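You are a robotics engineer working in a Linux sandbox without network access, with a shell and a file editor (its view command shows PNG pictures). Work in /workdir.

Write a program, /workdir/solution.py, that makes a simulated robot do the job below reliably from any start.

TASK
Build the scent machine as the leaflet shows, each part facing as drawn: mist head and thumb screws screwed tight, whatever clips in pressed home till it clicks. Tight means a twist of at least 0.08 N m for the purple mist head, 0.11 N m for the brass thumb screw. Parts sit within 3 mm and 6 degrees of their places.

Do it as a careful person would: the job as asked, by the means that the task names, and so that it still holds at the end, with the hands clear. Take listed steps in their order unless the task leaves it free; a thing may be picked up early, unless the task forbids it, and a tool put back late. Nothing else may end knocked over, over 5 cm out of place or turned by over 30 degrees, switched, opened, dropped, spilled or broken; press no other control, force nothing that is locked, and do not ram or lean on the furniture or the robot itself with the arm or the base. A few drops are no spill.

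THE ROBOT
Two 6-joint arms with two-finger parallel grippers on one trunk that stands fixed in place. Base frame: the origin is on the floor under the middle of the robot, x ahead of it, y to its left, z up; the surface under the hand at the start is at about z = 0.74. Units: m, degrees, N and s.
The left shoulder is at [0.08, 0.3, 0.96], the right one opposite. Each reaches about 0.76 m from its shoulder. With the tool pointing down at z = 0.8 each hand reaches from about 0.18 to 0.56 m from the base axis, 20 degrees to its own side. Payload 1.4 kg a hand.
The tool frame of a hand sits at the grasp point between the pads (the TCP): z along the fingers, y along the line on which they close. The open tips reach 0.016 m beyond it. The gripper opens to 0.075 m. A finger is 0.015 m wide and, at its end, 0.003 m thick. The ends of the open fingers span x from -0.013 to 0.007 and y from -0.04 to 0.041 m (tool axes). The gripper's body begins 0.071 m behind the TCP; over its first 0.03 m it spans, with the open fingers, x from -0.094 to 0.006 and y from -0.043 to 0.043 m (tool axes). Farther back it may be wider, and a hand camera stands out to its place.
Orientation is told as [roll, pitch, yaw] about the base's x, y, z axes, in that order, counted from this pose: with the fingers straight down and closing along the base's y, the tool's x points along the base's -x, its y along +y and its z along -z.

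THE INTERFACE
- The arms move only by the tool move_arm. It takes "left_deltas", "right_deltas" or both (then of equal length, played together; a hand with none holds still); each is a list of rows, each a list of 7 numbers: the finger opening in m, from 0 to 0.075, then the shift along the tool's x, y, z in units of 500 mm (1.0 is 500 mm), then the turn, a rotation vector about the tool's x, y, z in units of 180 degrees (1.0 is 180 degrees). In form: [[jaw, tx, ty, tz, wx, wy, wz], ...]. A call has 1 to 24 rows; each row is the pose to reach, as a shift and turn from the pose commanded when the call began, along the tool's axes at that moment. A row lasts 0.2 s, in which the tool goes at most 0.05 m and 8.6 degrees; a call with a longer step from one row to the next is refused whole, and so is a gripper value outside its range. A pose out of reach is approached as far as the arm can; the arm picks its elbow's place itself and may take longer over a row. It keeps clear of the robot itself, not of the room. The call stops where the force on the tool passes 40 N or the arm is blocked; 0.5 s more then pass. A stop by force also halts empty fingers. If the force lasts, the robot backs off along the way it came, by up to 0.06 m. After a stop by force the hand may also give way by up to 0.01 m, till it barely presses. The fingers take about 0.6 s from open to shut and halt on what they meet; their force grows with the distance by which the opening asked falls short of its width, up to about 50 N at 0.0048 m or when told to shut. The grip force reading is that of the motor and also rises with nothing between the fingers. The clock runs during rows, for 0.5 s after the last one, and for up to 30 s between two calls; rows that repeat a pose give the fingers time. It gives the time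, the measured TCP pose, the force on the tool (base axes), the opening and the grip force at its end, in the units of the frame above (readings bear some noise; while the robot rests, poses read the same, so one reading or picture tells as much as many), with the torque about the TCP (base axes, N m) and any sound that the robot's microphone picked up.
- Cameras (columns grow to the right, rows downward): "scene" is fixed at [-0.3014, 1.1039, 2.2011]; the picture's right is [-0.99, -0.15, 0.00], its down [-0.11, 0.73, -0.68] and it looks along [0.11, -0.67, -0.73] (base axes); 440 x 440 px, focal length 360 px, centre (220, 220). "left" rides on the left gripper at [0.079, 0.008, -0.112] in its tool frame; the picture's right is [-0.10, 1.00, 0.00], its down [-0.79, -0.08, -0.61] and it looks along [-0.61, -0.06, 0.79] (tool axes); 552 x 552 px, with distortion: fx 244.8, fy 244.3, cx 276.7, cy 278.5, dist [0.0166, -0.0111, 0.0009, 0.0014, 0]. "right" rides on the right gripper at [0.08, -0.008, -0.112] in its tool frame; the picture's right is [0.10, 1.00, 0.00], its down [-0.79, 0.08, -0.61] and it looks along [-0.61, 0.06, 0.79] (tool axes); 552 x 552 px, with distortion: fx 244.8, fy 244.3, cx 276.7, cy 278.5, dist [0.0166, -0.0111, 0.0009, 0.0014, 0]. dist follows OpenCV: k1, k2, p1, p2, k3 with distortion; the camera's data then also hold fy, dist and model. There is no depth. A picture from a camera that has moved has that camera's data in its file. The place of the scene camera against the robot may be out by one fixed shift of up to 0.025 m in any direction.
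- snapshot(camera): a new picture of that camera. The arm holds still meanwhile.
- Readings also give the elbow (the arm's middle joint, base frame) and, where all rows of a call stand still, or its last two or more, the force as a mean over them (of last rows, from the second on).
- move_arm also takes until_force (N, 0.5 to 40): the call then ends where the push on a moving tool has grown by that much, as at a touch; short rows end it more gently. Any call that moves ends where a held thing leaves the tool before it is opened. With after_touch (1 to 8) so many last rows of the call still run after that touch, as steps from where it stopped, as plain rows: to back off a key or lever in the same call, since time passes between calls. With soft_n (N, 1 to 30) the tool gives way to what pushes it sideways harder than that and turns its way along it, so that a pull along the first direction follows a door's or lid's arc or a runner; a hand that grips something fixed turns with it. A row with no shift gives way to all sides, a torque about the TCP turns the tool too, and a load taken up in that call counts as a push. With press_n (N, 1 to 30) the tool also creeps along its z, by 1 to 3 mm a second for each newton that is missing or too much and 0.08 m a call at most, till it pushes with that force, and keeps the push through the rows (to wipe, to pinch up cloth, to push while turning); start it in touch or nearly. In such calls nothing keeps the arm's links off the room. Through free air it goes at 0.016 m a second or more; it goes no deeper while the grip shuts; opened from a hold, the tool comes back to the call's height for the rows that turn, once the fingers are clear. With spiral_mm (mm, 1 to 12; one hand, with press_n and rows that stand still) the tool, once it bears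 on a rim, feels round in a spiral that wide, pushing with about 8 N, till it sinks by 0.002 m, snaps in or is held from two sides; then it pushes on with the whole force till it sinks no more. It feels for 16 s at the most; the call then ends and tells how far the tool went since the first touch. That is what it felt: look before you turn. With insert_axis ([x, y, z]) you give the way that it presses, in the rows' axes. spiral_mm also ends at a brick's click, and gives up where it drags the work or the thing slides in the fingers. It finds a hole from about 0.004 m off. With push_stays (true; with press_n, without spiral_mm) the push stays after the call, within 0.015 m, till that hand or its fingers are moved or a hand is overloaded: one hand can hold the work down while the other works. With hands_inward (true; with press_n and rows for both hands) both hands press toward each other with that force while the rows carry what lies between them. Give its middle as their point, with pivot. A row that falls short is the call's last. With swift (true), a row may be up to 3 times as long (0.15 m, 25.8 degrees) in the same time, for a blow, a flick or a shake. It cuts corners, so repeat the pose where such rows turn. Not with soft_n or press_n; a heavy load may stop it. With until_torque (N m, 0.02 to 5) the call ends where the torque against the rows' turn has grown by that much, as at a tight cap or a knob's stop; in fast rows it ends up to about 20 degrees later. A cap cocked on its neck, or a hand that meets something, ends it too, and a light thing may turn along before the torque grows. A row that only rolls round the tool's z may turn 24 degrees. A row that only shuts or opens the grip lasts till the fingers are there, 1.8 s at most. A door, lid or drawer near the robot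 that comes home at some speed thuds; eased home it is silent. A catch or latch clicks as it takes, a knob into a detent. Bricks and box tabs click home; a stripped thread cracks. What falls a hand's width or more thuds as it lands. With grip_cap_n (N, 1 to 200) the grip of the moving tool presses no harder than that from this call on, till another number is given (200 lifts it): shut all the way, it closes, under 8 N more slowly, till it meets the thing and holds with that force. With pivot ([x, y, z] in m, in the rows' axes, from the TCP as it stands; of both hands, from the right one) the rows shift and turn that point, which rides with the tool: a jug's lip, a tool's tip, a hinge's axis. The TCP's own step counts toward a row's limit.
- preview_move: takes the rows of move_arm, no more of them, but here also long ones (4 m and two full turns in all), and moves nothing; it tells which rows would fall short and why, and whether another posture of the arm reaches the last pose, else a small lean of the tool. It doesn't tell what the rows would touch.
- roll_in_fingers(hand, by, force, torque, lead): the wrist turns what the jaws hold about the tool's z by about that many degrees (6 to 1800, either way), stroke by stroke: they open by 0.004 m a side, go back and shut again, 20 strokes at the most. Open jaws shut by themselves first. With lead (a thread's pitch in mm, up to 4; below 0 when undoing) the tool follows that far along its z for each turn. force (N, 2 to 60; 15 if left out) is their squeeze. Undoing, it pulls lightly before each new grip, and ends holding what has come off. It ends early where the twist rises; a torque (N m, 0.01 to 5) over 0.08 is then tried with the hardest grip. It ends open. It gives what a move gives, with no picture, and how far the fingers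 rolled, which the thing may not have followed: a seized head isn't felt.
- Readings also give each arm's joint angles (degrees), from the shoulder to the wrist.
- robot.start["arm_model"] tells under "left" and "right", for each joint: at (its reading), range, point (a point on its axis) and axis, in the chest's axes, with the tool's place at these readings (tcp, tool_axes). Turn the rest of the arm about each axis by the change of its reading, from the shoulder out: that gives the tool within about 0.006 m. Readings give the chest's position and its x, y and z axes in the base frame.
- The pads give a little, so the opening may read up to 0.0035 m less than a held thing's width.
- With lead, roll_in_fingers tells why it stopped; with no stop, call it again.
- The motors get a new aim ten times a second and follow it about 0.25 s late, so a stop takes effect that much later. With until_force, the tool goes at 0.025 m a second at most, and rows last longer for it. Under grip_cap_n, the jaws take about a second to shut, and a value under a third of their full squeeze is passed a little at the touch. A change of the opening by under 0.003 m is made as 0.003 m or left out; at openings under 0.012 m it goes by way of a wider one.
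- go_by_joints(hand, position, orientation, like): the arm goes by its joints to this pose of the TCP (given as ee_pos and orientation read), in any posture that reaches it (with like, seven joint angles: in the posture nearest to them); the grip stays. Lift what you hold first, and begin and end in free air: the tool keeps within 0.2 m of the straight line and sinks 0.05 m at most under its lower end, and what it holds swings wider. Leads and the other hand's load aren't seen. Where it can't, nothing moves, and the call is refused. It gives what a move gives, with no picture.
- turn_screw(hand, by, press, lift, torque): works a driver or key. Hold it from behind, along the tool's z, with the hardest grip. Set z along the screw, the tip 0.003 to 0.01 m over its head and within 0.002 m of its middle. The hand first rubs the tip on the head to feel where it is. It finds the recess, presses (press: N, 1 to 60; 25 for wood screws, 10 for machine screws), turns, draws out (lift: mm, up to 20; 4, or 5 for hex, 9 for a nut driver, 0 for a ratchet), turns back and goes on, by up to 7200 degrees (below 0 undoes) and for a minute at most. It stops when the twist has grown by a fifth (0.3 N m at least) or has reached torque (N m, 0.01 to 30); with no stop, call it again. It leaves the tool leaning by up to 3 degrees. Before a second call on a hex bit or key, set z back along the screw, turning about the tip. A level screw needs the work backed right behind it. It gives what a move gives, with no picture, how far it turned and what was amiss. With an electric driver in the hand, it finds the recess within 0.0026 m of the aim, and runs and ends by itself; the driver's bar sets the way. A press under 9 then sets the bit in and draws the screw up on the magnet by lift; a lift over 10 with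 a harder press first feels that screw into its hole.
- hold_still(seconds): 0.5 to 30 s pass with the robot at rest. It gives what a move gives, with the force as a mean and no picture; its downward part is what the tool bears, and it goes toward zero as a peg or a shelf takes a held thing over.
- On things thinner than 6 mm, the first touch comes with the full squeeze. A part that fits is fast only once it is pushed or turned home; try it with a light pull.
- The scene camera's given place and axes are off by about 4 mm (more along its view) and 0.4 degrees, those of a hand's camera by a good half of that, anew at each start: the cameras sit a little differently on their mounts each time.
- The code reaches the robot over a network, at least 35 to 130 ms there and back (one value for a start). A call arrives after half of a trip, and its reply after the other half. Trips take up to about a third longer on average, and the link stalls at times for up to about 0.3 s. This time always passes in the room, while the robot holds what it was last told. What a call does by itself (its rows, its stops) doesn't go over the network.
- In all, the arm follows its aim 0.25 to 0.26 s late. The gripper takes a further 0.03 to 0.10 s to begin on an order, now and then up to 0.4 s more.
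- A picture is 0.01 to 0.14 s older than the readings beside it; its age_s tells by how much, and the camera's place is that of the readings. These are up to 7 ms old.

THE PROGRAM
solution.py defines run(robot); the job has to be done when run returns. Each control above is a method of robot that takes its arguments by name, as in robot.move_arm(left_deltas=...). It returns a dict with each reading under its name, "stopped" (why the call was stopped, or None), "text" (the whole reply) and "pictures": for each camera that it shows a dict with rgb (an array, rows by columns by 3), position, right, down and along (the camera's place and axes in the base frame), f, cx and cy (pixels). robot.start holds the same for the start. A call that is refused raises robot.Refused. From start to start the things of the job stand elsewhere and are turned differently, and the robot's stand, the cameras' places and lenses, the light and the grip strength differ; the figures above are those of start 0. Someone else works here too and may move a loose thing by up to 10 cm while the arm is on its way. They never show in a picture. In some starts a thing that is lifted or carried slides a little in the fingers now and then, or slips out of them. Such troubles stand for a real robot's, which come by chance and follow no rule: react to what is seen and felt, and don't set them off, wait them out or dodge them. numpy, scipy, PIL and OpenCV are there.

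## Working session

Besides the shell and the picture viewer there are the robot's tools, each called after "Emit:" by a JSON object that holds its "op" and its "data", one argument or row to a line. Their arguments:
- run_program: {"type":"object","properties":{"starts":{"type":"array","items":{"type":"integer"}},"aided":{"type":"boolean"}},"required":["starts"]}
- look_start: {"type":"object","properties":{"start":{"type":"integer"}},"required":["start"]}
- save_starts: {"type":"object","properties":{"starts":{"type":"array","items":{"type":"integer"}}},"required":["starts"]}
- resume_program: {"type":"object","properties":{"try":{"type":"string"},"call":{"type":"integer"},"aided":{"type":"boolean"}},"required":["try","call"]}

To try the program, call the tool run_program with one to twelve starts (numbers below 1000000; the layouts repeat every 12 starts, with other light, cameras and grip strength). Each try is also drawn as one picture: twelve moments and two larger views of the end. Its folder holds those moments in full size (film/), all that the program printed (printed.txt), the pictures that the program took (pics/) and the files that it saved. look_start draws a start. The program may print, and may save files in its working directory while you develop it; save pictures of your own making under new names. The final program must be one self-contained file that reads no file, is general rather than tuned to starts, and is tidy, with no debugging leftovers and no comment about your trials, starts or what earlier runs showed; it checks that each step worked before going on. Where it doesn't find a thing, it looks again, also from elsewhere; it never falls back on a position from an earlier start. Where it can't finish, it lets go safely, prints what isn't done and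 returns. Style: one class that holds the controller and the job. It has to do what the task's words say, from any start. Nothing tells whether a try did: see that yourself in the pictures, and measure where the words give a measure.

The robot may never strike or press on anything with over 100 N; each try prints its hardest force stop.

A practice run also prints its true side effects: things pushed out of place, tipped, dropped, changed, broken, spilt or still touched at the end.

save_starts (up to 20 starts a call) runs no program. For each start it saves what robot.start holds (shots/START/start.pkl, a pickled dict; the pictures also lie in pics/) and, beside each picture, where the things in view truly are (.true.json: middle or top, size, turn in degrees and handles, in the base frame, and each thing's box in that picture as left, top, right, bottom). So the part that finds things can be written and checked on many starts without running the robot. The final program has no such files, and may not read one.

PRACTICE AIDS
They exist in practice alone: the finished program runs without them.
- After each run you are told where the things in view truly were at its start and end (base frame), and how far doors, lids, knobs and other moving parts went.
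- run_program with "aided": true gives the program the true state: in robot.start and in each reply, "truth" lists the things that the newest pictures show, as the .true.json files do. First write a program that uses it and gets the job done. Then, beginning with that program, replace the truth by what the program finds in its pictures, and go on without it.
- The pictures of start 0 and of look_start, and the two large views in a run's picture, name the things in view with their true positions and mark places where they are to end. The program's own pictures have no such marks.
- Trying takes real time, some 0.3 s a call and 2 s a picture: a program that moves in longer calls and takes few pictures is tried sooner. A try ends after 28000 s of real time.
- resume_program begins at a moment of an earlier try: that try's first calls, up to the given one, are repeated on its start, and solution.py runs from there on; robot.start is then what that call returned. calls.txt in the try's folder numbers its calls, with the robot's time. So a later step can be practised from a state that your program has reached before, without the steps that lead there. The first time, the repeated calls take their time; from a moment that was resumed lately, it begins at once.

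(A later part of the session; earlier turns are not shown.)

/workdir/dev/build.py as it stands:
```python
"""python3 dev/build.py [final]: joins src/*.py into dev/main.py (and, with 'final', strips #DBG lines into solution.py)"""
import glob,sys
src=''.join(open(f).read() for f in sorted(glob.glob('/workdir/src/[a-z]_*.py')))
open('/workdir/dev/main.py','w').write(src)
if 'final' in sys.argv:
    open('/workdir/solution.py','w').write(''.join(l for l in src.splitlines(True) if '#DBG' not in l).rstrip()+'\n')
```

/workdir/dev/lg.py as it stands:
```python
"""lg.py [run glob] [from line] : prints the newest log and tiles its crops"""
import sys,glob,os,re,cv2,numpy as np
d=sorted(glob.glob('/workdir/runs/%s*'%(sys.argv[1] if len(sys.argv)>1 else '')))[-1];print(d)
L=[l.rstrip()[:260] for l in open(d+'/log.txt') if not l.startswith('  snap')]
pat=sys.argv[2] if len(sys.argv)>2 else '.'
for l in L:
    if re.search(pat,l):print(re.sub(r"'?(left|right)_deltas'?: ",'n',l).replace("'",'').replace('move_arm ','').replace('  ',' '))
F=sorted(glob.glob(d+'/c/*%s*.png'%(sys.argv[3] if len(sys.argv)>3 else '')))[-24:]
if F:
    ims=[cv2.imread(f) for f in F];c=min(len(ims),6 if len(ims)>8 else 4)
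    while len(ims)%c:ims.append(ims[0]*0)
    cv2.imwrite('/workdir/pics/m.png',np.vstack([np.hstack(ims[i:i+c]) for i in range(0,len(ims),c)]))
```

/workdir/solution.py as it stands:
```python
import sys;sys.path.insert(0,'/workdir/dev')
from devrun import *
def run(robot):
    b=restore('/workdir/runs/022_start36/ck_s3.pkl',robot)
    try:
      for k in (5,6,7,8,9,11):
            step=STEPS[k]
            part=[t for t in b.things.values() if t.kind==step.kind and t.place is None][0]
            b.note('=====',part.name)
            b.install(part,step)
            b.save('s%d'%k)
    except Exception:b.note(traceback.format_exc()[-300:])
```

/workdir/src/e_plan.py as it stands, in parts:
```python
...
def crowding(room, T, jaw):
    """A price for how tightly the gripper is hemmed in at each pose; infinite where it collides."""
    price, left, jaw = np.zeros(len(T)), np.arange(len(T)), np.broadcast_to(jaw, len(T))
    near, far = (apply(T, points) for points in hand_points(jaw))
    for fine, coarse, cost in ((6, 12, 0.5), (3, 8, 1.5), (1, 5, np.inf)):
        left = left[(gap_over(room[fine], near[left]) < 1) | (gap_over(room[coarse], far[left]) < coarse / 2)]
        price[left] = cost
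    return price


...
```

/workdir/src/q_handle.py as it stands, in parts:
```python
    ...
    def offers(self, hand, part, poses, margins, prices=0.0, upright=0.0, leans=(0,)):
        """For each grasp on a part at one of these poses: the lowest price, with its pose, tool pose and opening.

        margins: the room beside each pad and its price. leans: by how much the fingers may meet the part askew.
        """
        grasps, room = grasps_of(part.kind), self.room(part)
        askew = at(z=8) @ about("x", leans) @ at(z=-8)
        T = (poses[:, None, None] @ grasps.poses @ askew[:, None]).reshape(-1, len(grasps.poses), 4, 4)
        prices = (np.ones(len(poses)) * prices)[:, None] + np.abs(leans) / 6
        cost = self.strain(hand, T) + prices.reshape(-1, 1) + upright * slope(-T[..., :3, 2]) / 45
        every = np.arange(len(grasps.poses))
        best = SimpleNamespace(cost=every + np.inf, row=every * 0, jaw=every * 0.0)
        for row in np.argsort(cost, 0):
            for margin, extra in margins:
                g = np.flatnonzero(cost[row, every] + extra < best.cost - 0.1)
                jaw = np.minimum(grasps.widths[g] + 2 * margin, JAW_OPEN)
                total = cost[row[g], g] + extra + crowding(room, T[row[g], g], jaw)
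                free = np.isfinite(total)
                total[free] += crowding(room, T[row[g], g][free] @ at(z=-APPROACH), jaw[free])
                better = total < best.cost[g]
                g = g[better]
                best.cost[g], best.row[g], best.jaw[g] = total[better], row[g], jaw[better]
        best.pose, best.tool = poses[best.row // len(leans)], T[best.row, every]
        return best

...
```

```bash
cd /workdir; sed -i 's/askew = at(z=8) @ about/askew = at(z=8 - np.abs(leans) \/ 6) @ about/' src/q_handle.py; sed -i 's/gap_over(room\[fine\], near\[left\]) < 1)/gap_over(room[fine], near[left]) < 0.5)/' src/e_plan.py; python3 dev/build.py
```

```text
(no output)
```

Emit:
{"op": "resume_program", "data": {
  "try": "022_start36",
  "call": 350,
  "aided": true
}}

```text
start 36: the program ran to its end; ended at 828 s after 160 calls; force stops 0; side effects: none; picture: runs/024_start36/film.png
truly, at the start (base frame, m): scent machine chassis middle [0.51, -0.123, 0.784], turned 97.0 degrees; black fan middle [0.524, -0.286, 0.76], turned 25.0 degrees; yellow air filter middle [0.412, -0.449, 0.768], turned -90.0 degrees; air pump middle [0.628, -0.402, 0.771], turned -40.0 degrees; square oil bottle middle [0.567, -0.437, 0.769], turned 28.0 degrees; white suction tube middle [0.493, -0.483, 0.763], turned -118.0 degrees; white cover middle [0.572, 0.185, 0.794], turned -90.0 degrees; blue cell middle [0.343, 0.3, 0.747], turned -69.0 degrees; blue cell middle [0.42, 0.18, 0.753], turned 40.0 degrees; blue cell middle [0.448, 0.268, 0.756], turned -90.0 degrees; blue cell middle [0.428, 0.103, 0.753], turned 107.0 degrees; red cell strap middle [0.467, 0.13, 0.751], turned 0.0 degrees; green circuit card middle [0.361, -0.555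, 0.746], turned -76.0 degrees; orange air bridge middle [0.46, -0.416, 0.753], turned 100.0 degrees; purple mist head middle [0.593, -0.338, 0.761], turned -168.0 degrees; brass thumb screw middle [0.641, -0.508, 0.758], turned 83.0 degrees
truly, at the end (base frame, m): scent machine chassis middle [0.384, -0.082, 0.784], turned -89.0 degrees; black fan middle [0.362, -0.075, 0.764], turned 91.0 degrees; yellow air filter middle [0.339, -0.075, 0.764], turned 91.0 degrees; air pump middle [0.628, -0.402, 0.771], turned -40.0 degrees; square oil bottle middle [0.567, -0.437, 0.769], turned 28.0 degrees; white suction tube middle [0.493, -0.483, 0.763], turned -118.0 degrees; white cover middle [0.572, 0.185, 0.794], turned -90.0 degrees; blue cell middle [0.421, -0.007, 0.763], turned -89.0 degrees; blue cell middle [0.37, -0.008, 0.763], turned -88.0 degrees; blue cell middle [0.344, -0.008, 0.763], turned -88.0 degrees; blue cell middle [0.396, -0.007, 0.763], turned -88.0 degrees; red cell strap middle [0.383, -0.007, 0.776], turned 91.0 degrees; orange air bridge middle [0.46, -0.416, 0.753], turned 100.0 degrees; purple mist head middle [0.593, -0.338, 0.761], turned -168.0 degrees; brass thumb screw middle [0.641, -0.508, 0.758], turned 83.0 degrees; silver nozzle middle [0.405, 0.333, 0.749], turned 165.0 degrees
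```

```bash
cd /workdir; python3 dev/lg.py "" "====|plan|pressed|n: [12]|seated|TRUE|hover|touch|spiral|rror|roub|\|.|heard|CHECK" "[lp][er][fe][ts]"
```

```text
/workdir/runs/024_start36
 ===== strap5
 plan 3.85 left 16 [ 0.  4.81 13.17] tilts 20.24 15.00
 hover [ 0.38 -0.46 -0.1 -0.25 0.03 0.23]
 touch [ 0.03 -0.56 10.21 -0.24 -0.06 0.13]
#385 t644 l {n6, press_n: 6, spiral_mm: 3} F[-1.8, 1.7, 7.8] w14.9 g50 the left went: [0.0002, -0.0003, -0.0007]
 spiral [ 0.97 -0.64 8.66 -3.28 -3.94 0.47]
 seated [ 0.13 -2.02 11.41 -3.26 -3.58 1.47]
 TRUE(ch) strap [-71.97  2.26 44. ] yaw -179 tilt 3.0
 hover [-1.43 0.43 -1.5  0.11 0.2  0.17]
 touch [-1.47 0.03 5.09 -0.08 0.19 0.12]
#408 t678 l {n6, press_n: 6, spiral_mm: 3} F[-0.7, 1.6, 6.6] w14.9 g50 the left went: [-0.0002, 0.0001, -0.0003]
 spiral [-2.1 -0.44 3.99 -0.78 -2.36 0.06]
 seated [ 0.03 0.43 4.71 -0.82 -3.52 0.23]
 TRUE(ch) strap [-75.01  0.31 37. ] yaw -180 tilt 1.0
 TRUE(ch) strap [-75.01  0.31 37. ] yaw -180 tilt 0.0
#420 t693 l {n14, press_n: 29} F[-3.3, 6.3, 24.3] w0.0 g0 heard: snap
 pressed [-1.15 -0.14 -1.38 -1.38 1.35 0.11] [-1.23 0.31 2.98 -1.75 1.61 0.03]
 TRUE(ch) strap [-75.02 -0.69 36. ] yaw -180 tilt 0.0
 CHECKPOINT s5 call 423 real 61 cpu 6
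 ===== fan7
 plan 0.00 right 12 [-1.5 0. 15. ] tilts 2.02 0.00
 hover [-0.23 -0.06 -0.43 -0.1  0.24 -0.13]
 touch [ 1.11 1.67 7.84 0.12 -0.14 -0.03]
 seated [ 0.89 0.7  8.24 -0.25 0.51 -0.27]
 TRUE(ch) fan [ -6.38 -21.89 35. ] yaw -180 tilt 1.0
 TRUE(ch) fan [ -7.38 -21.87 24. ] yaw -179 tilt 0.0
 pressed [ 4.62 2.66 -1.09 -1.16 -2.3 -0.1 ] [ 4.83 1.68 1.94 -1.55 -2.62 -0.01]
 TRUE(ch) fan [ -7.38 -21.87 24. ] yaw -180 tilt 0.0
 CHECKPOINT s6 call 461 real 88 cpu 9
 ===== filter6
 plan 0.60 right 8 [-1.5 0. 20. ] tilts 0.33 0.00
 hover [-0.25 -0.03 0.83 0.05 0.09 0.05]
 touch [ 0.4  1.29 12.88 0.27 -0.19 0.05]
#490 t798 r {n6, press_n: 6, spiral_mm: 3} F[0.4, -0.6, -0.8] w7.0 g50 the right went: [-0.0011, -0.0014, -0.0107] | stopped in row 6 (right hand): it sank and bears again, or is held from two sides
 spiral [-0.44 -0.86 2.54 -0.13 -0.12 0.04]
 seated [ 0.24 -1.77 2.63 -3.21 -1.26 0.18]
 TRUE(ch) filter [ -7.8 -45.87 24. ] yaw -180 tilt 2.0
 TRUE(ch) filter [ -7.8 -45.87 24. ] yaw -180 tilt 0.0
 pressed [ 4.91 1.82 -1.8 -0.8 -1.99 -0. ] [ 4.06 1.71 2.08 -1.18 -2.1  0.09]
 TRUE(ch) filter [ -7.78 -44.87 24. ] yaw -180 tilt 5.0
 CHECKPOINT s7 call 506 real 122 cpu 12
 ===== bottle8
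 plan inf left 36 [1.5 0. 1. ] tilts 89.97 180.00
  raise Trouble("there is no way to take the " + part.kind)
main.Trouble: there is no way to take the bottle
```

```bash
cd /workdir && ls src dev && wc -l src/*.py
```

```text
dev:
__pycache__
base.py
build.py
cal24.pkl
cal25.pkl
cal26.pkl
cal27.pkl
cal28.pkl
cal29.pkl
cal30.pkl
cal31.pkl
cal32.pkl
cal33.pkl
cal34.pkl
cal35.pkl
calib0.py
ch2.pkl
collect.py
cr.py
devrun.py
eng.py
fitch.py
fitch2.py
fitch3.py
fitch4.py
fitcover.py
fitfinger.py
fitfinger2.py
fitparts.py
fittray.py
geo0.py
kin0.py
leaf.py
lg.py
main.py
maps.py
mont.py
off.py
parts24.pkl
parts25.pkl
parts26.pkl
parts27.pkl
parts28.pkl
parts29.pkl
parts30.pkl
parts31.pkl
parts32.pkl
parts33.pkl
parts34.pkl
parts35.pkl
parts36.pkl
parts39.pkl
parts40.pkl
parts41.pkl
show_truth.py
t1.py
t2.py
t_cal.py
t_find.py
t_plan.py
truth.py
vw.py

src:
a_geom.py
b_shapes.py
c_vision.py
d_search.py
e_plan.py
f_grasp.py
m_class.py
n_see.py
o_move.py
p_survey.py
q_handle.py
r_job.py
  283 src/a_geom.py
   96 src/b_shapes.py
  118 src/c_vision.py
  194 src/d_search.py
   97 src/e_plan.py
   73 src/f_grasp.py
   63 src/m_class.py
  243 src/n_see.py
  146 src/o_move.py
   39 src/p_survey.py
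  160 src/q_handle.py
  100 src/r_job.py
 1612 total
```

```bash
cd /workdir && cat src/a_geom.py src/b_shapes.py
```

```text
"""Builds the scent machine with two arms, guided by the hand cameras.

Lengths are in mm and angles in degrees, in the robot's base axes with the table top at z = 0.
Poses are 4x4 matrices; most helpers also take stacks of them.
"""
from functools import lru_cache, partial
from itertools import islice
from types import SimpleNamespace

import cv2
import numpy as np
from numpy.linalg import inv, norm
from scipy.ndimage import distance_transform_edt
from scipy.optimize import least_squares
from scipy.spatial.transform import Rotation

# ---------------------------------------------------------------- rigid motions


def at(x=0.0, y=0.0, z=0.0):
    """A pure shift."""
    p = np.stack(np.broadcast_arrays(x, y, z), -1)
    T = np.zeros(p.shape[:-1] + (4, 4)) + np.eye(4)
    T[..., :3, 3] = p
    return T


def about(axis, degrees):
    """A pure turn about the x, y or z axis."""
    a, k = np.radians(degrees), "xyz".index(axis)
    i, j = (k + 1) % 3, (k + 2) % 3
    T = np.zeros(np.shape(a) + (4, 4)) + np.eye(4)
    T[..., i, i] = T[..., j, j] = np.cos(a)
    T[..., j, i], T[..., i, j] = np.sin(a), -np.sin(a)
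    return T


def apply(T, points):
    return points @ np.swapaxes(T[..., :3, :3], -1, -2) + T[..., None, :3, 3]


def nudged(T, step):
    """T shifted by step[:3] and turned about its own origin by the rotation vector step[3:]."""
    step = np.asarray(step, float)
    turn = Rotation.from_rotvec(step[..., 3:].reshape(-1, 3), degrees=True).as_matrix()
    out = at(*np.moveaxis(T[..., :3, 3] + step[..., :3], -1, 0))
    out[..., :3, :3] = turn.reshape(step.shape[:-1] + (3, 3)) @ T[..., :3, :3]
    return out


def step_between(A, B):
    """The step with which nudged() takes A to B."""
    turn = B[..., :3, :3] @ np.swapaxes(A[..., :3, :3], -1, -2)
    w = Rotation.from_matrix(turn.reshape(-1, 3, 3)).as_rotvec(degrees=True)
    return np.concatenate([B[..., :3, 3] - A[..., :3, 3], w.reshape(turn.shape[:-1])], -1)


def apart(A, B):
    """Distance and angle between two poses."""
    step = step_between(A, B)
    return norm(step[..., :3], axis=-1), norm(step[..., 3:], axis=-1)


def unit(v):
    return v / (norm(v, axis=-1, keepdims=True) + 1e-12)


def slope(v):
    """The angle of a unit vector from straight up."""
    return np.degrees(np.arccos(np.clip(v[..., 2], -1, 1)))


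def levelled(T, z):
    """T set upright at the height z."""
    return at(T[0, 3], T[1, 3], z) @ about("z", np.degrees(np.arctan2(T[1, 0], T[0, 0])))


def spread(shift, turn):
    """A pose covariance from standard deviations (numbers, or one for each axis)."""
    return np.diag(np.r_[np.ones(3) * shift, np.ones(3) * turn] ** 2)


def carried(cov, T):
    """A pose covariance in the axes that T leads to."""
    R = np.kron(np.eye(2), T[:3, :3])
    return R @ cov @ R.T


# ---------------------------------------------------------------- the arms

SIDE = {"left": 1.0, "right": -1.0}
OTHER = {"left": "right", "right": "left"}
TABLE_HEIGHT = 740.0
DOWN = about("y", 180)
JOINT_MIN = np.array([-148.0, -88, 2, -88, 2, -118])
JOINT_MAX = np.array([173.0, 118, 175, 88, 178, 118])
SHOULDER_X, SHOULDER_Y, SHOULDER_Z, SHOULDER_OUT = 60.0, 300.0, 220.0, 20.0
UPPER_ARM, FOREARM, FOREARM_RISE, WRIST = 264.0, 245.0, 60.0, 74.0
WRIST_TO_TCP = np.array([44.0, 0.0, 166.3])


def forward(hand, q):
    """The tool pose for six joint angles."""
    s = SIDE[hand]
    q1, q2, q3, q4, q5, q6 = np.moveaxis(np.asarray(q, float), -1, 0)
    return (at(SHOULDER_X, s * SHOULDER_Y, SHOULDER_Z) @ about("z", -s * q1) @ at(SHOULDER_OUT)
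            @ about("y", q2) @ at(z=UPPER_ARM) @ about("y", q3 - 90) @ at(FOREARM, 0, FOREARM_RISE)
            @ about("y", q4 - 90) @ at(z=-WRIST) @ about("x", s * (q5 - 90)) @ about("z", s * q6)
            @ DOWN @ at(*WRIST_TO_TCP))


def inverse(hand, T):
    """Joint angles for a tool pose, and the room left to the limits (below 0: out of reach)."""
    s, R = SIDE[hand], T[..., :3, :3]
    wrist = T[..., :3, 3] - R @ WRIST_TO_TCP - [SHOULDER_X, s * SHOULDER_Y, SHOULDER_Z]
    heading = np.arctan2(wrist[..., 1], wrist[..., 0])
    c, n = np.cos(heading), np.sin(heading)

    def in_arm_plane(v):
        return v[..., 0] * c + v[..., 1] * n, v[..., 1] * c - v[..., 0] * n, v[..., 2]

    out, left, up = in_arm_plane(R[..., 2])
    roll, pitch = np.arcsin(np.clip(left, -1, 1)), np.arctan2(-out, -up)
    cp, sp = np.cos(pitch), np.sin(pitch)
    out, left, up = in_arm_plane(-R[..., 0])
    spin = np.arctan2(left * np.cos(roll) + (out * sp + up * cp) * np.sin(roll), out * cp - up * sp)
    reach = np.hypot(wrist[..., 0], wrist[..., 1]) - SHOULDER_OUT + WRIST * sp
    height = wrist[..., 2] + WRIST * cp
    lower, span = np.hypot(FOREARM, FOREARM_RISE), np.hypot(reach, height)
    bend = np.arccos(np.clip((span ** 2 - UPPER_ARM ** 2 - lower ** 2) / (2 * UPPER_ARM * lower), -1, 1))
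    q2 = np.arctan2(reach, height) - np.arctan2(lower * np.sin(bend), UPPER_ARM + lower * np.cos(bend))
    q3 = bend + np.arctan2(FOREARM_RISE, FOREARM)
    q = np.degrees(np.stack([-s * heading, q2, q3, pitch + np.pi - q2 - q3, np.pi / 2 + s * roll, s * spin], -1))
    return q, np.minimum(np.minimum(q - JOINT_MIN, JOINT_MAX - q).min(-1), UPPER_ARM + lower - span)


def joint_errors(errors, q):
    """What the joint readings miss: an offset each, and the give of the arm under its own weight."""
    upper = np.sin(np.radians(q[..., 1]))
    lower = np.sin(np.radians(q[..., 1] + q[..., 2] - 10))
    tool = np.sin(np.radians(q[..., 1] + q[..., 2] + q[..., 3]))
    load = np.stack([upper + 0.6 * lower + 0.25 * tool, lower + 0.4 * tool, tool], -1)
    out = errors[:6] + 0 * q
    out[..., 1:4] += errors[6:9] * load
    return out


def true_pose(hand, errors, q):
    """Where the tool truly is. errors: 6 joint offsets, 3 gives, the arm's shift, the fingers' nudge."""
    return at(*errors[9:12]) @ forward(hand, q + joint_errors(errors, q)) @ nudged(np.eye(4), errors[12:])


def joints_for(hand, errors, T):
    """The joint readings at which the tool is truly at T, and the room left to the limits."""
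    q, room = inverse(hand, at(*-errors[9:12]) @ T @ inv(nudged(np.eye(4), errors[12:])))
    q = q - joint_errors(errors, q - errors[:6])
    return q, np.minimum(room, np.minimum(q - JOINT_MIN, JOINT_MAX - q).min(-1))


# ---------------------------------------------------------------- solids made of convex pieces


def prism(low, high, colour, sharp=True, rims=True):
    """A convex piece between two rings of corners, both counter-clockwise seen from the second."""
    return SimpleNamespace(corners=np.array([low, high], float), colour=colour, sharp=sharp, rims=rims, depth=0)


def rectangle(x0, x1, y0, y1, z):
    return [(x0, y0, z), (x1, y0, z), (x1, y1, z), (x0, y1, z)]


def box(length, width, z0, z1, colour, x=0.0, y=0.0):
    sides = x - length / 2, x + length / 2, y - width / 2, y + width / 2
    return prism(rectangle(*sides, z0), rectangle(*sides, z1), colour)


def rounded_box(length, width, radius, z0, z1, colour):
    a = np.radians(np.arange(4)[:, None] * 90 + [0, 45, 90]).ravel()
    middles = np.repeat([(1, 1), (-1, 1), (-1, -1), (1, -1)], 3, 0) * [length / 2 - radius, width / 2 - radius]
    ring = middles + radius * np.c_[np.cos(a), np.sin(a)]
    return prism(np.c_[ring, 0 * a + z0], np.c_[ring, 0 * a + z1], colour, sharp=False)


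def cylinder(diameter, z0, z1, colour, x=0.0, y=0.0, top=None):
    a = np.radians(np.arange(0, 360, 18) + 9)
    rings = [np.c_[x + 0.504 * d * np.cos(a), y + 0.504 * d * np.sin(a), 0 * a + z]
             for d, z in ((diameter, z0), (top or diameter, z1))]
    return prism(*rings, colour, sharp=False)


def disc(diameter, z, colour, x=0.0, y=0.0):
    """A round mark or hole on an upper face."""
    return cylinder(diameter, z - 0.8, z + 0.1, colour, x, y)


def patch(length, width, z, colour, x=0.0, y=0.0):
    """A square-cornered mark or pocket on an upper face."""
    return box(length, width, z - 0.8, z + 0.1, colour, x, y)


def pocket(mark, depth):
    """Makes a mark the mouth of a pocket."""
    mark.depth = depth
    return mark


def placed(T, pieces):
    return [prism(*apply(T, p.corners), p.colour, p.sharp, p.rims) for p in pieces]


def solid(pieces, spacing=1.5):
    """Bounding planes and edge samples of a union of convex pieces."""
    planes, edges, count, faces = [], [], 0, 2 + max(piece.corners.shape[1] for piece in pieces)
    for piece in pieces:
        low, high = piece.corners
        n = len(low)
        ring, on = np.arange(n), (np.arange(n) + 1) % n
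        side = unit(np.cross(low[on] - low, high - low))
        up = np.tile(unit(np.cross(low[1] - low[0], low[2] - low[1])), (n, 1))
        normals = np.r_[side, up[:1], -up[:1]]
        planes.append(np.resize(np.c_[normals, (normals * np.r_[low, high[:1], low[:1]]).sum(1)], (faces, 4)))
        kinds = [(on, on + n, side, side[on], (piece.sharp, False))]
        if piece.rims:
            kinds += [(ring, on, side, -up, (True, True)), (ring + n, on + n, side, up, (True, True))]
        edges += [np.c_[a + count, b + count, n1, n2, np.tile(flags, (n, 1))] for a, b, n1, n2, flags in kinds]
        count += 2 * n
    corners, edges = np.concatenate([p.corners.reshape(-1, 3) for p in pieces]), np.concatenate(edges)
    length = norm(corners[edges[:, 1].astype(int)] - corners[edges[:, 0].astype(int)], axis=1)
    repeats = np.ceil(length / spacing).astype(int) * (length > 1 - 0.4 * edges[:, 9])
    share = np.concatenate([(np.arange(k) + 0.5) / k for k in repeats if k])
    edges, length = np.repeat(edges, repeats, 0), np.repeat(length / np.maximum(repeats, 1), repeats)
    ends = edges[:, :2].astype(int)
    along = corners[ends[:, 1]] - corners[ends[:, 0]]
    points = corners[ends[:, 0]] + share[:, None] * along
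    centres = np.array([p.corners.mean((0, 1)) for p in pieces])
    shape = SimpleNamespace(pieces=pieces, planes=np.array(planes), corners=corners, centres=centres,
                            radii=np.array([norm(p.corners - c, axis=2).max() for p, c in zip(pieces, centres)]),
                            radius=norm(corners, axis=1).max(), templates=None)
    keep = depth_in(shape, points) < 0.3
    shape.points, shape.tangents, shape.lengths = points[keep], unit(along[keep]), length[keep]
    shape.normals, shape.sharp = edges[keep, 2:8].reshape(-1, 2, 3), edges[keep, 8] > 0
    shape.ends, shape.share = ends[keep], share[keep]  #DBG
    return shape


def depth_in(shape, points):
    """How deep each point lies in a solid; below 0 it is at least that far outside."""
    flat = points.reshape(-1, 3)
    depth = [(planes[:, 3] - flat @ planes[:, :3].T).min(1) for planes in shape.planes]
    return np.max(depth, 0).reshape(points.shape[:-1])


def cast(shape, origins, rays):
    """How far each ray runs till it enters a solid, and which piece it meets there."""
    origins = np.broadcast_to(origins, rays.shape)
    along = rays @ shape.centres.T - (rays * origins).sum(1)[:, None]
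    away = (shape.centres ** 2).sum(1) - 2 * origins @ shape.centres.T + (origins ** 2).sum(1)[:, None]
    i, k = np.nonzero(away - along ** 2 < shape.radii ** 2)
    planes = shape.planes[k]
    gap = planes[..., 3] - 0.05 - np.einsum("ijk,ik->ij", planes[..., :3], origins[i])
    rate = np.einsum("ijk,ik->ij", planes[..., :3], rays[i]) + 1e-12
    enter = np.where(rate < 0, gap / rate, 0).max(1)
    hit = enter < np.where(rate > 0, gap / rate, np.inf).min(1)
    run = np.full(along.shape, np.inf)
    run[i[hit], k[hit]] = enter[hit]
    return run.min(1), run.argmin(1)


def skin(pieces, spacing):
    """Points strewn over the faces of some pieces."""
    points = []
    for piece in pieces:
        low, high = piece.corners
        rings = list(np.linspace(low, high, int(norm(high - low, axis=1).max() / spacing) + 2))
        for cap in piece.corners if piece.rims else ():
            rings += list(np.linspace(cap, cap * 0 + cap.mean(0), int(norm(cap.std(0)) / spacing) + 2)[1:])
        for ring in rings:
            for a, b in zip(ring, np.roll(ring, -1, 0)):
                points += list(np.linspace(a, b, int(norm(b - a) / spacing) + 1, endpoint=False))
    points = np.array(points)
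    return points[np.unique(np.round(points / (0.6 * spacing)), axis=0, return_index=True)[1]]


# ---------------------------------------------------------------- the kit and the gripper

DECK, TRAY_FLOOR = 16.0, 6.0
SCREW_POSTS = (-34, 48), (96, -48)


def chassis_pieces():
    pieces = [box(230, 135, 0, 3, "grey"), box(217, 122, 3, DECK, "grey"),
              pocket(patch(37, 37, DECK, "grey", 68, 25), 13), pocket(disc(28, DECK, "grey", -12, 18), 13),
              pocket(patch(41, 13, DECK, "grey", -8, -22), 13), pocket(patch(41, 9, DECK, "grey", -8, -46), 13),
              pocket(patch(51, 3.4, DECK, None, 66, -20), 13),
              cylinder(12, DECK, 73, "grey", 45, -47), cylinder(6, 73, 88, "grey", 45, -47),
              cylinder(12, DECK, 46, "grey", 22, 18), cylinder(6, 46, 53.3, "grey", 22, 18)]
    for x, y in SCREW_POSTS:
        pieces += [cylinder(13, DECK, 76, "grey", x, y), disc(5.3, 76, None, x, y)]
    for s in (-1, 1):
        pieces += [box(2.8, 97.5, DECK, 28.5, "black", -75 + 27.4 * s),
                   pocket(cylinder(8.5, DECK, 29.5, "black", -75, 53.5 * s), 8),
                   pocket(cylinder(6, 29.5, 37.6, "black", -75, 53.5 * s), 16)]
        pieces += [box(5.7, width, DECK, 23.3, "black", -75 + 19 * s, y)
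                   for y, width in ((-47.4, 2.7), (-25.5, 9.8), (0, 9.8), (25.5, 9.8), (47.4, 2.7))]
    return pieces


def tray_pieces(fittings):
    pieces = [box(260, 280, 0, 6, "grey")]
    for s in (-1, 1):
        pieces += [box(260, 3.5, 6, 10, "grey", 0, 138.25 * s), box(3.5, 273, 6, 10, "grey", 128.25 * s)]
    if not fittings:
        return pieces + [box(66, 122, 6, 11, "grey", -83, -70)] + [
            pocket(patch(52.4, 10.3, 11, "grey", -83, y), 2) for y in (-115, -85, -55, -25)]
    for x, length, width, top, slot in ((-85, 56, 26, 18, (41.5, 13.5)), (0, 56, 22, 18, (41.5, 9.5)),
                                        (85, 64, 18, 17, (51.5, 3.9))):
        pieces += [box(length, width, 6, top, "grey", x, -100), pocket(patch(*slot, top, None, x, -100), 10)]
    return pieces + [box(80, 24, 6, 20, "grey", 50, -30), disc(6, 20, None, 24, -30), disc(6, 20, None, 76, -30),
                     box(26, 26, 6, 46, "grey", 0, 100), disc(7, 46, None, 0, 100)]


def cover_pieces():
    holes = [(6.3, x, y) for x, y in SCREW_POSTS] + [(8, 45, -47), (12.8, 68, 25)]
    return [box(224, 129, 0, 76, "white"), box(59, 14.7, 76, 95, "wood", -2, -5)] + [
        disc(d, 76, None, x, y) for d, x, y in holes]


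UPRIGHT = about("x", 90)  # stands flat pieces on edge, their upper faces toward -y
SHAPES = {
    "parts tray": solid(tray_pieces(False), 3),
    "fittings tray": solid(tray_pieces(True), 3),
    "chassis": solid(chassis_pieces(), 2),
    "cover": solid(cover_pieces(), 2),
    "leaflet": solid([prism(rectangle(-210, 210, -96.5, -93, 0), rectangle(-210, 210, 38, 41.5, 265), "white")], 4),
    "strap": solid([box(16, 120, -5, 5, "red")] + [cylinder(6.4, -5.1, 5.1, None, 0, y) for y in (-53.5, 53.5)]),
    "cell": solid(placed(about("y", 90), [cylinder(14.5, -25, 9, "blue"), cylinder(14.5, 9, 24.2, "white")])),
    "mist head": solid([cylinder(30, -24, 12, "purple"), cylinder(10, 12, 24, "purple")]),
    "card": solid(placed(UPRIGHT, [box(50, 38, -1.2, 1.2, "green"), box(16, 12, 1.2, 9, "black", -10, 2),
                                   box(10, 10, 1.2, 6, "black", 12, 6)]
                         + [box(2.7, 7.5, -1.3, 1.3, "gold", x, -15) for x in range(-20, 21, 5)])),
    "bridge": solid([box(50, 14, -7, 7, "orange")]),
    "bottle": solid([rounded_box(36, 36, 2, -23, 13, "brown"), cylinder(17.5, 13, 23, "brown"), disc(8.5, 23, "brown")]),
    "filter": solid([box(40, 8, -20, 20, "yellow"), box(33, 8.2, -16.5, 16.5, "white")]),
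    "screw": solid([cylinder(4.8, -12, 1, "brass"), cylinder(20, 1, 12, "brass")]),
    "fan": solid(placed(UPRIGHT, [box(40, 40, -6, 6, "black"), cylinder(14, -6.1, 6.1, "grey")])),
    "wheel": solid([cylinder(22, -7, 7, "black")]),
    "pump": solid([cylinder(27, -25, 0, "grey"), cylinder(27, 0, 17, "white"), cylinder(6, 17, 25, "white")]),
    "tube": solid([cylinder(5.6, -23.5, 15, "white"), cylinder(14, 15, 23.5, "white")]),
    "nozzle": solid([cylinder(22, -9.5, 1.5, None), cylinder(22, 1.5, 9.5, "white", top=10), disc(5, 9.5, "black")]),
}
# The ways in which each part can rest square on a flat top, the usual one first.
RESTING = {kind: about("x", [0, 90, 180]) for kind in ("mist head", "bottle", "screw", "pump", "tube", "nozzle")} | {
    "strap": about("y", [0, 90]), "cell": about("y", [0, 90, 270]), "card": about("x", [90, 270, 0]),
    "bridge": about("x", [0]), "filter": about("x", [0, 90]), "fan": about("x", [0, 90]), "wheel": about("x", [0, 90])}
COVER_TO_TRAY = at(y=-69)  # the kit comes with the cover on the back half of the parts tray
LANDMARKS = ("chassis", "parts tray", "fittings tray")

# Sections through a finger, from the tip back: z, the span in x, and the span in y beyond half the opening.
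FINGER = [(16, -4.5, 6.1, 0, 2.7), (5.6, -15.7, 5.7, 0.25, 5), (-8.4, -27.9, 4.9, 0.9, 8),
          (-28.4, -46.4, 5.2, 2.4, 16), (-50.4, -77.2, 4.9, 3.5, 25.4), (-58, -98, 5, 3.5, 28), (-72, -98, 5, 0, 28)]


def finger_pieces(jaw, sections=len(FINGER)):
    pieces = []
    for s in (-1, 1):
        rings = np.array([rectangle(x0, x1, *sorted((s * (jaw / 2 + y0), s * (jaw / 2 + y1))), z)
                          for z, x0, x1, y0, y1 in FINGER[:sections]])
        pieces += [prism(rings[0] - [0, 0, 0.9], rings[0], None)]
        pieces += [prism(back, front, None, rims=False) for front, back in zip(rings, rings[1:])]
    return pieces


HAND_BODY = [box(102, 88, -104, -70, None, -44), cylinder(70, -205, -104, None, -44),
             box(34, 44, -140, -98, None, 82), box(80, 30, -150, -122, None, 30)]


JAW_OPEN = 75.0
```

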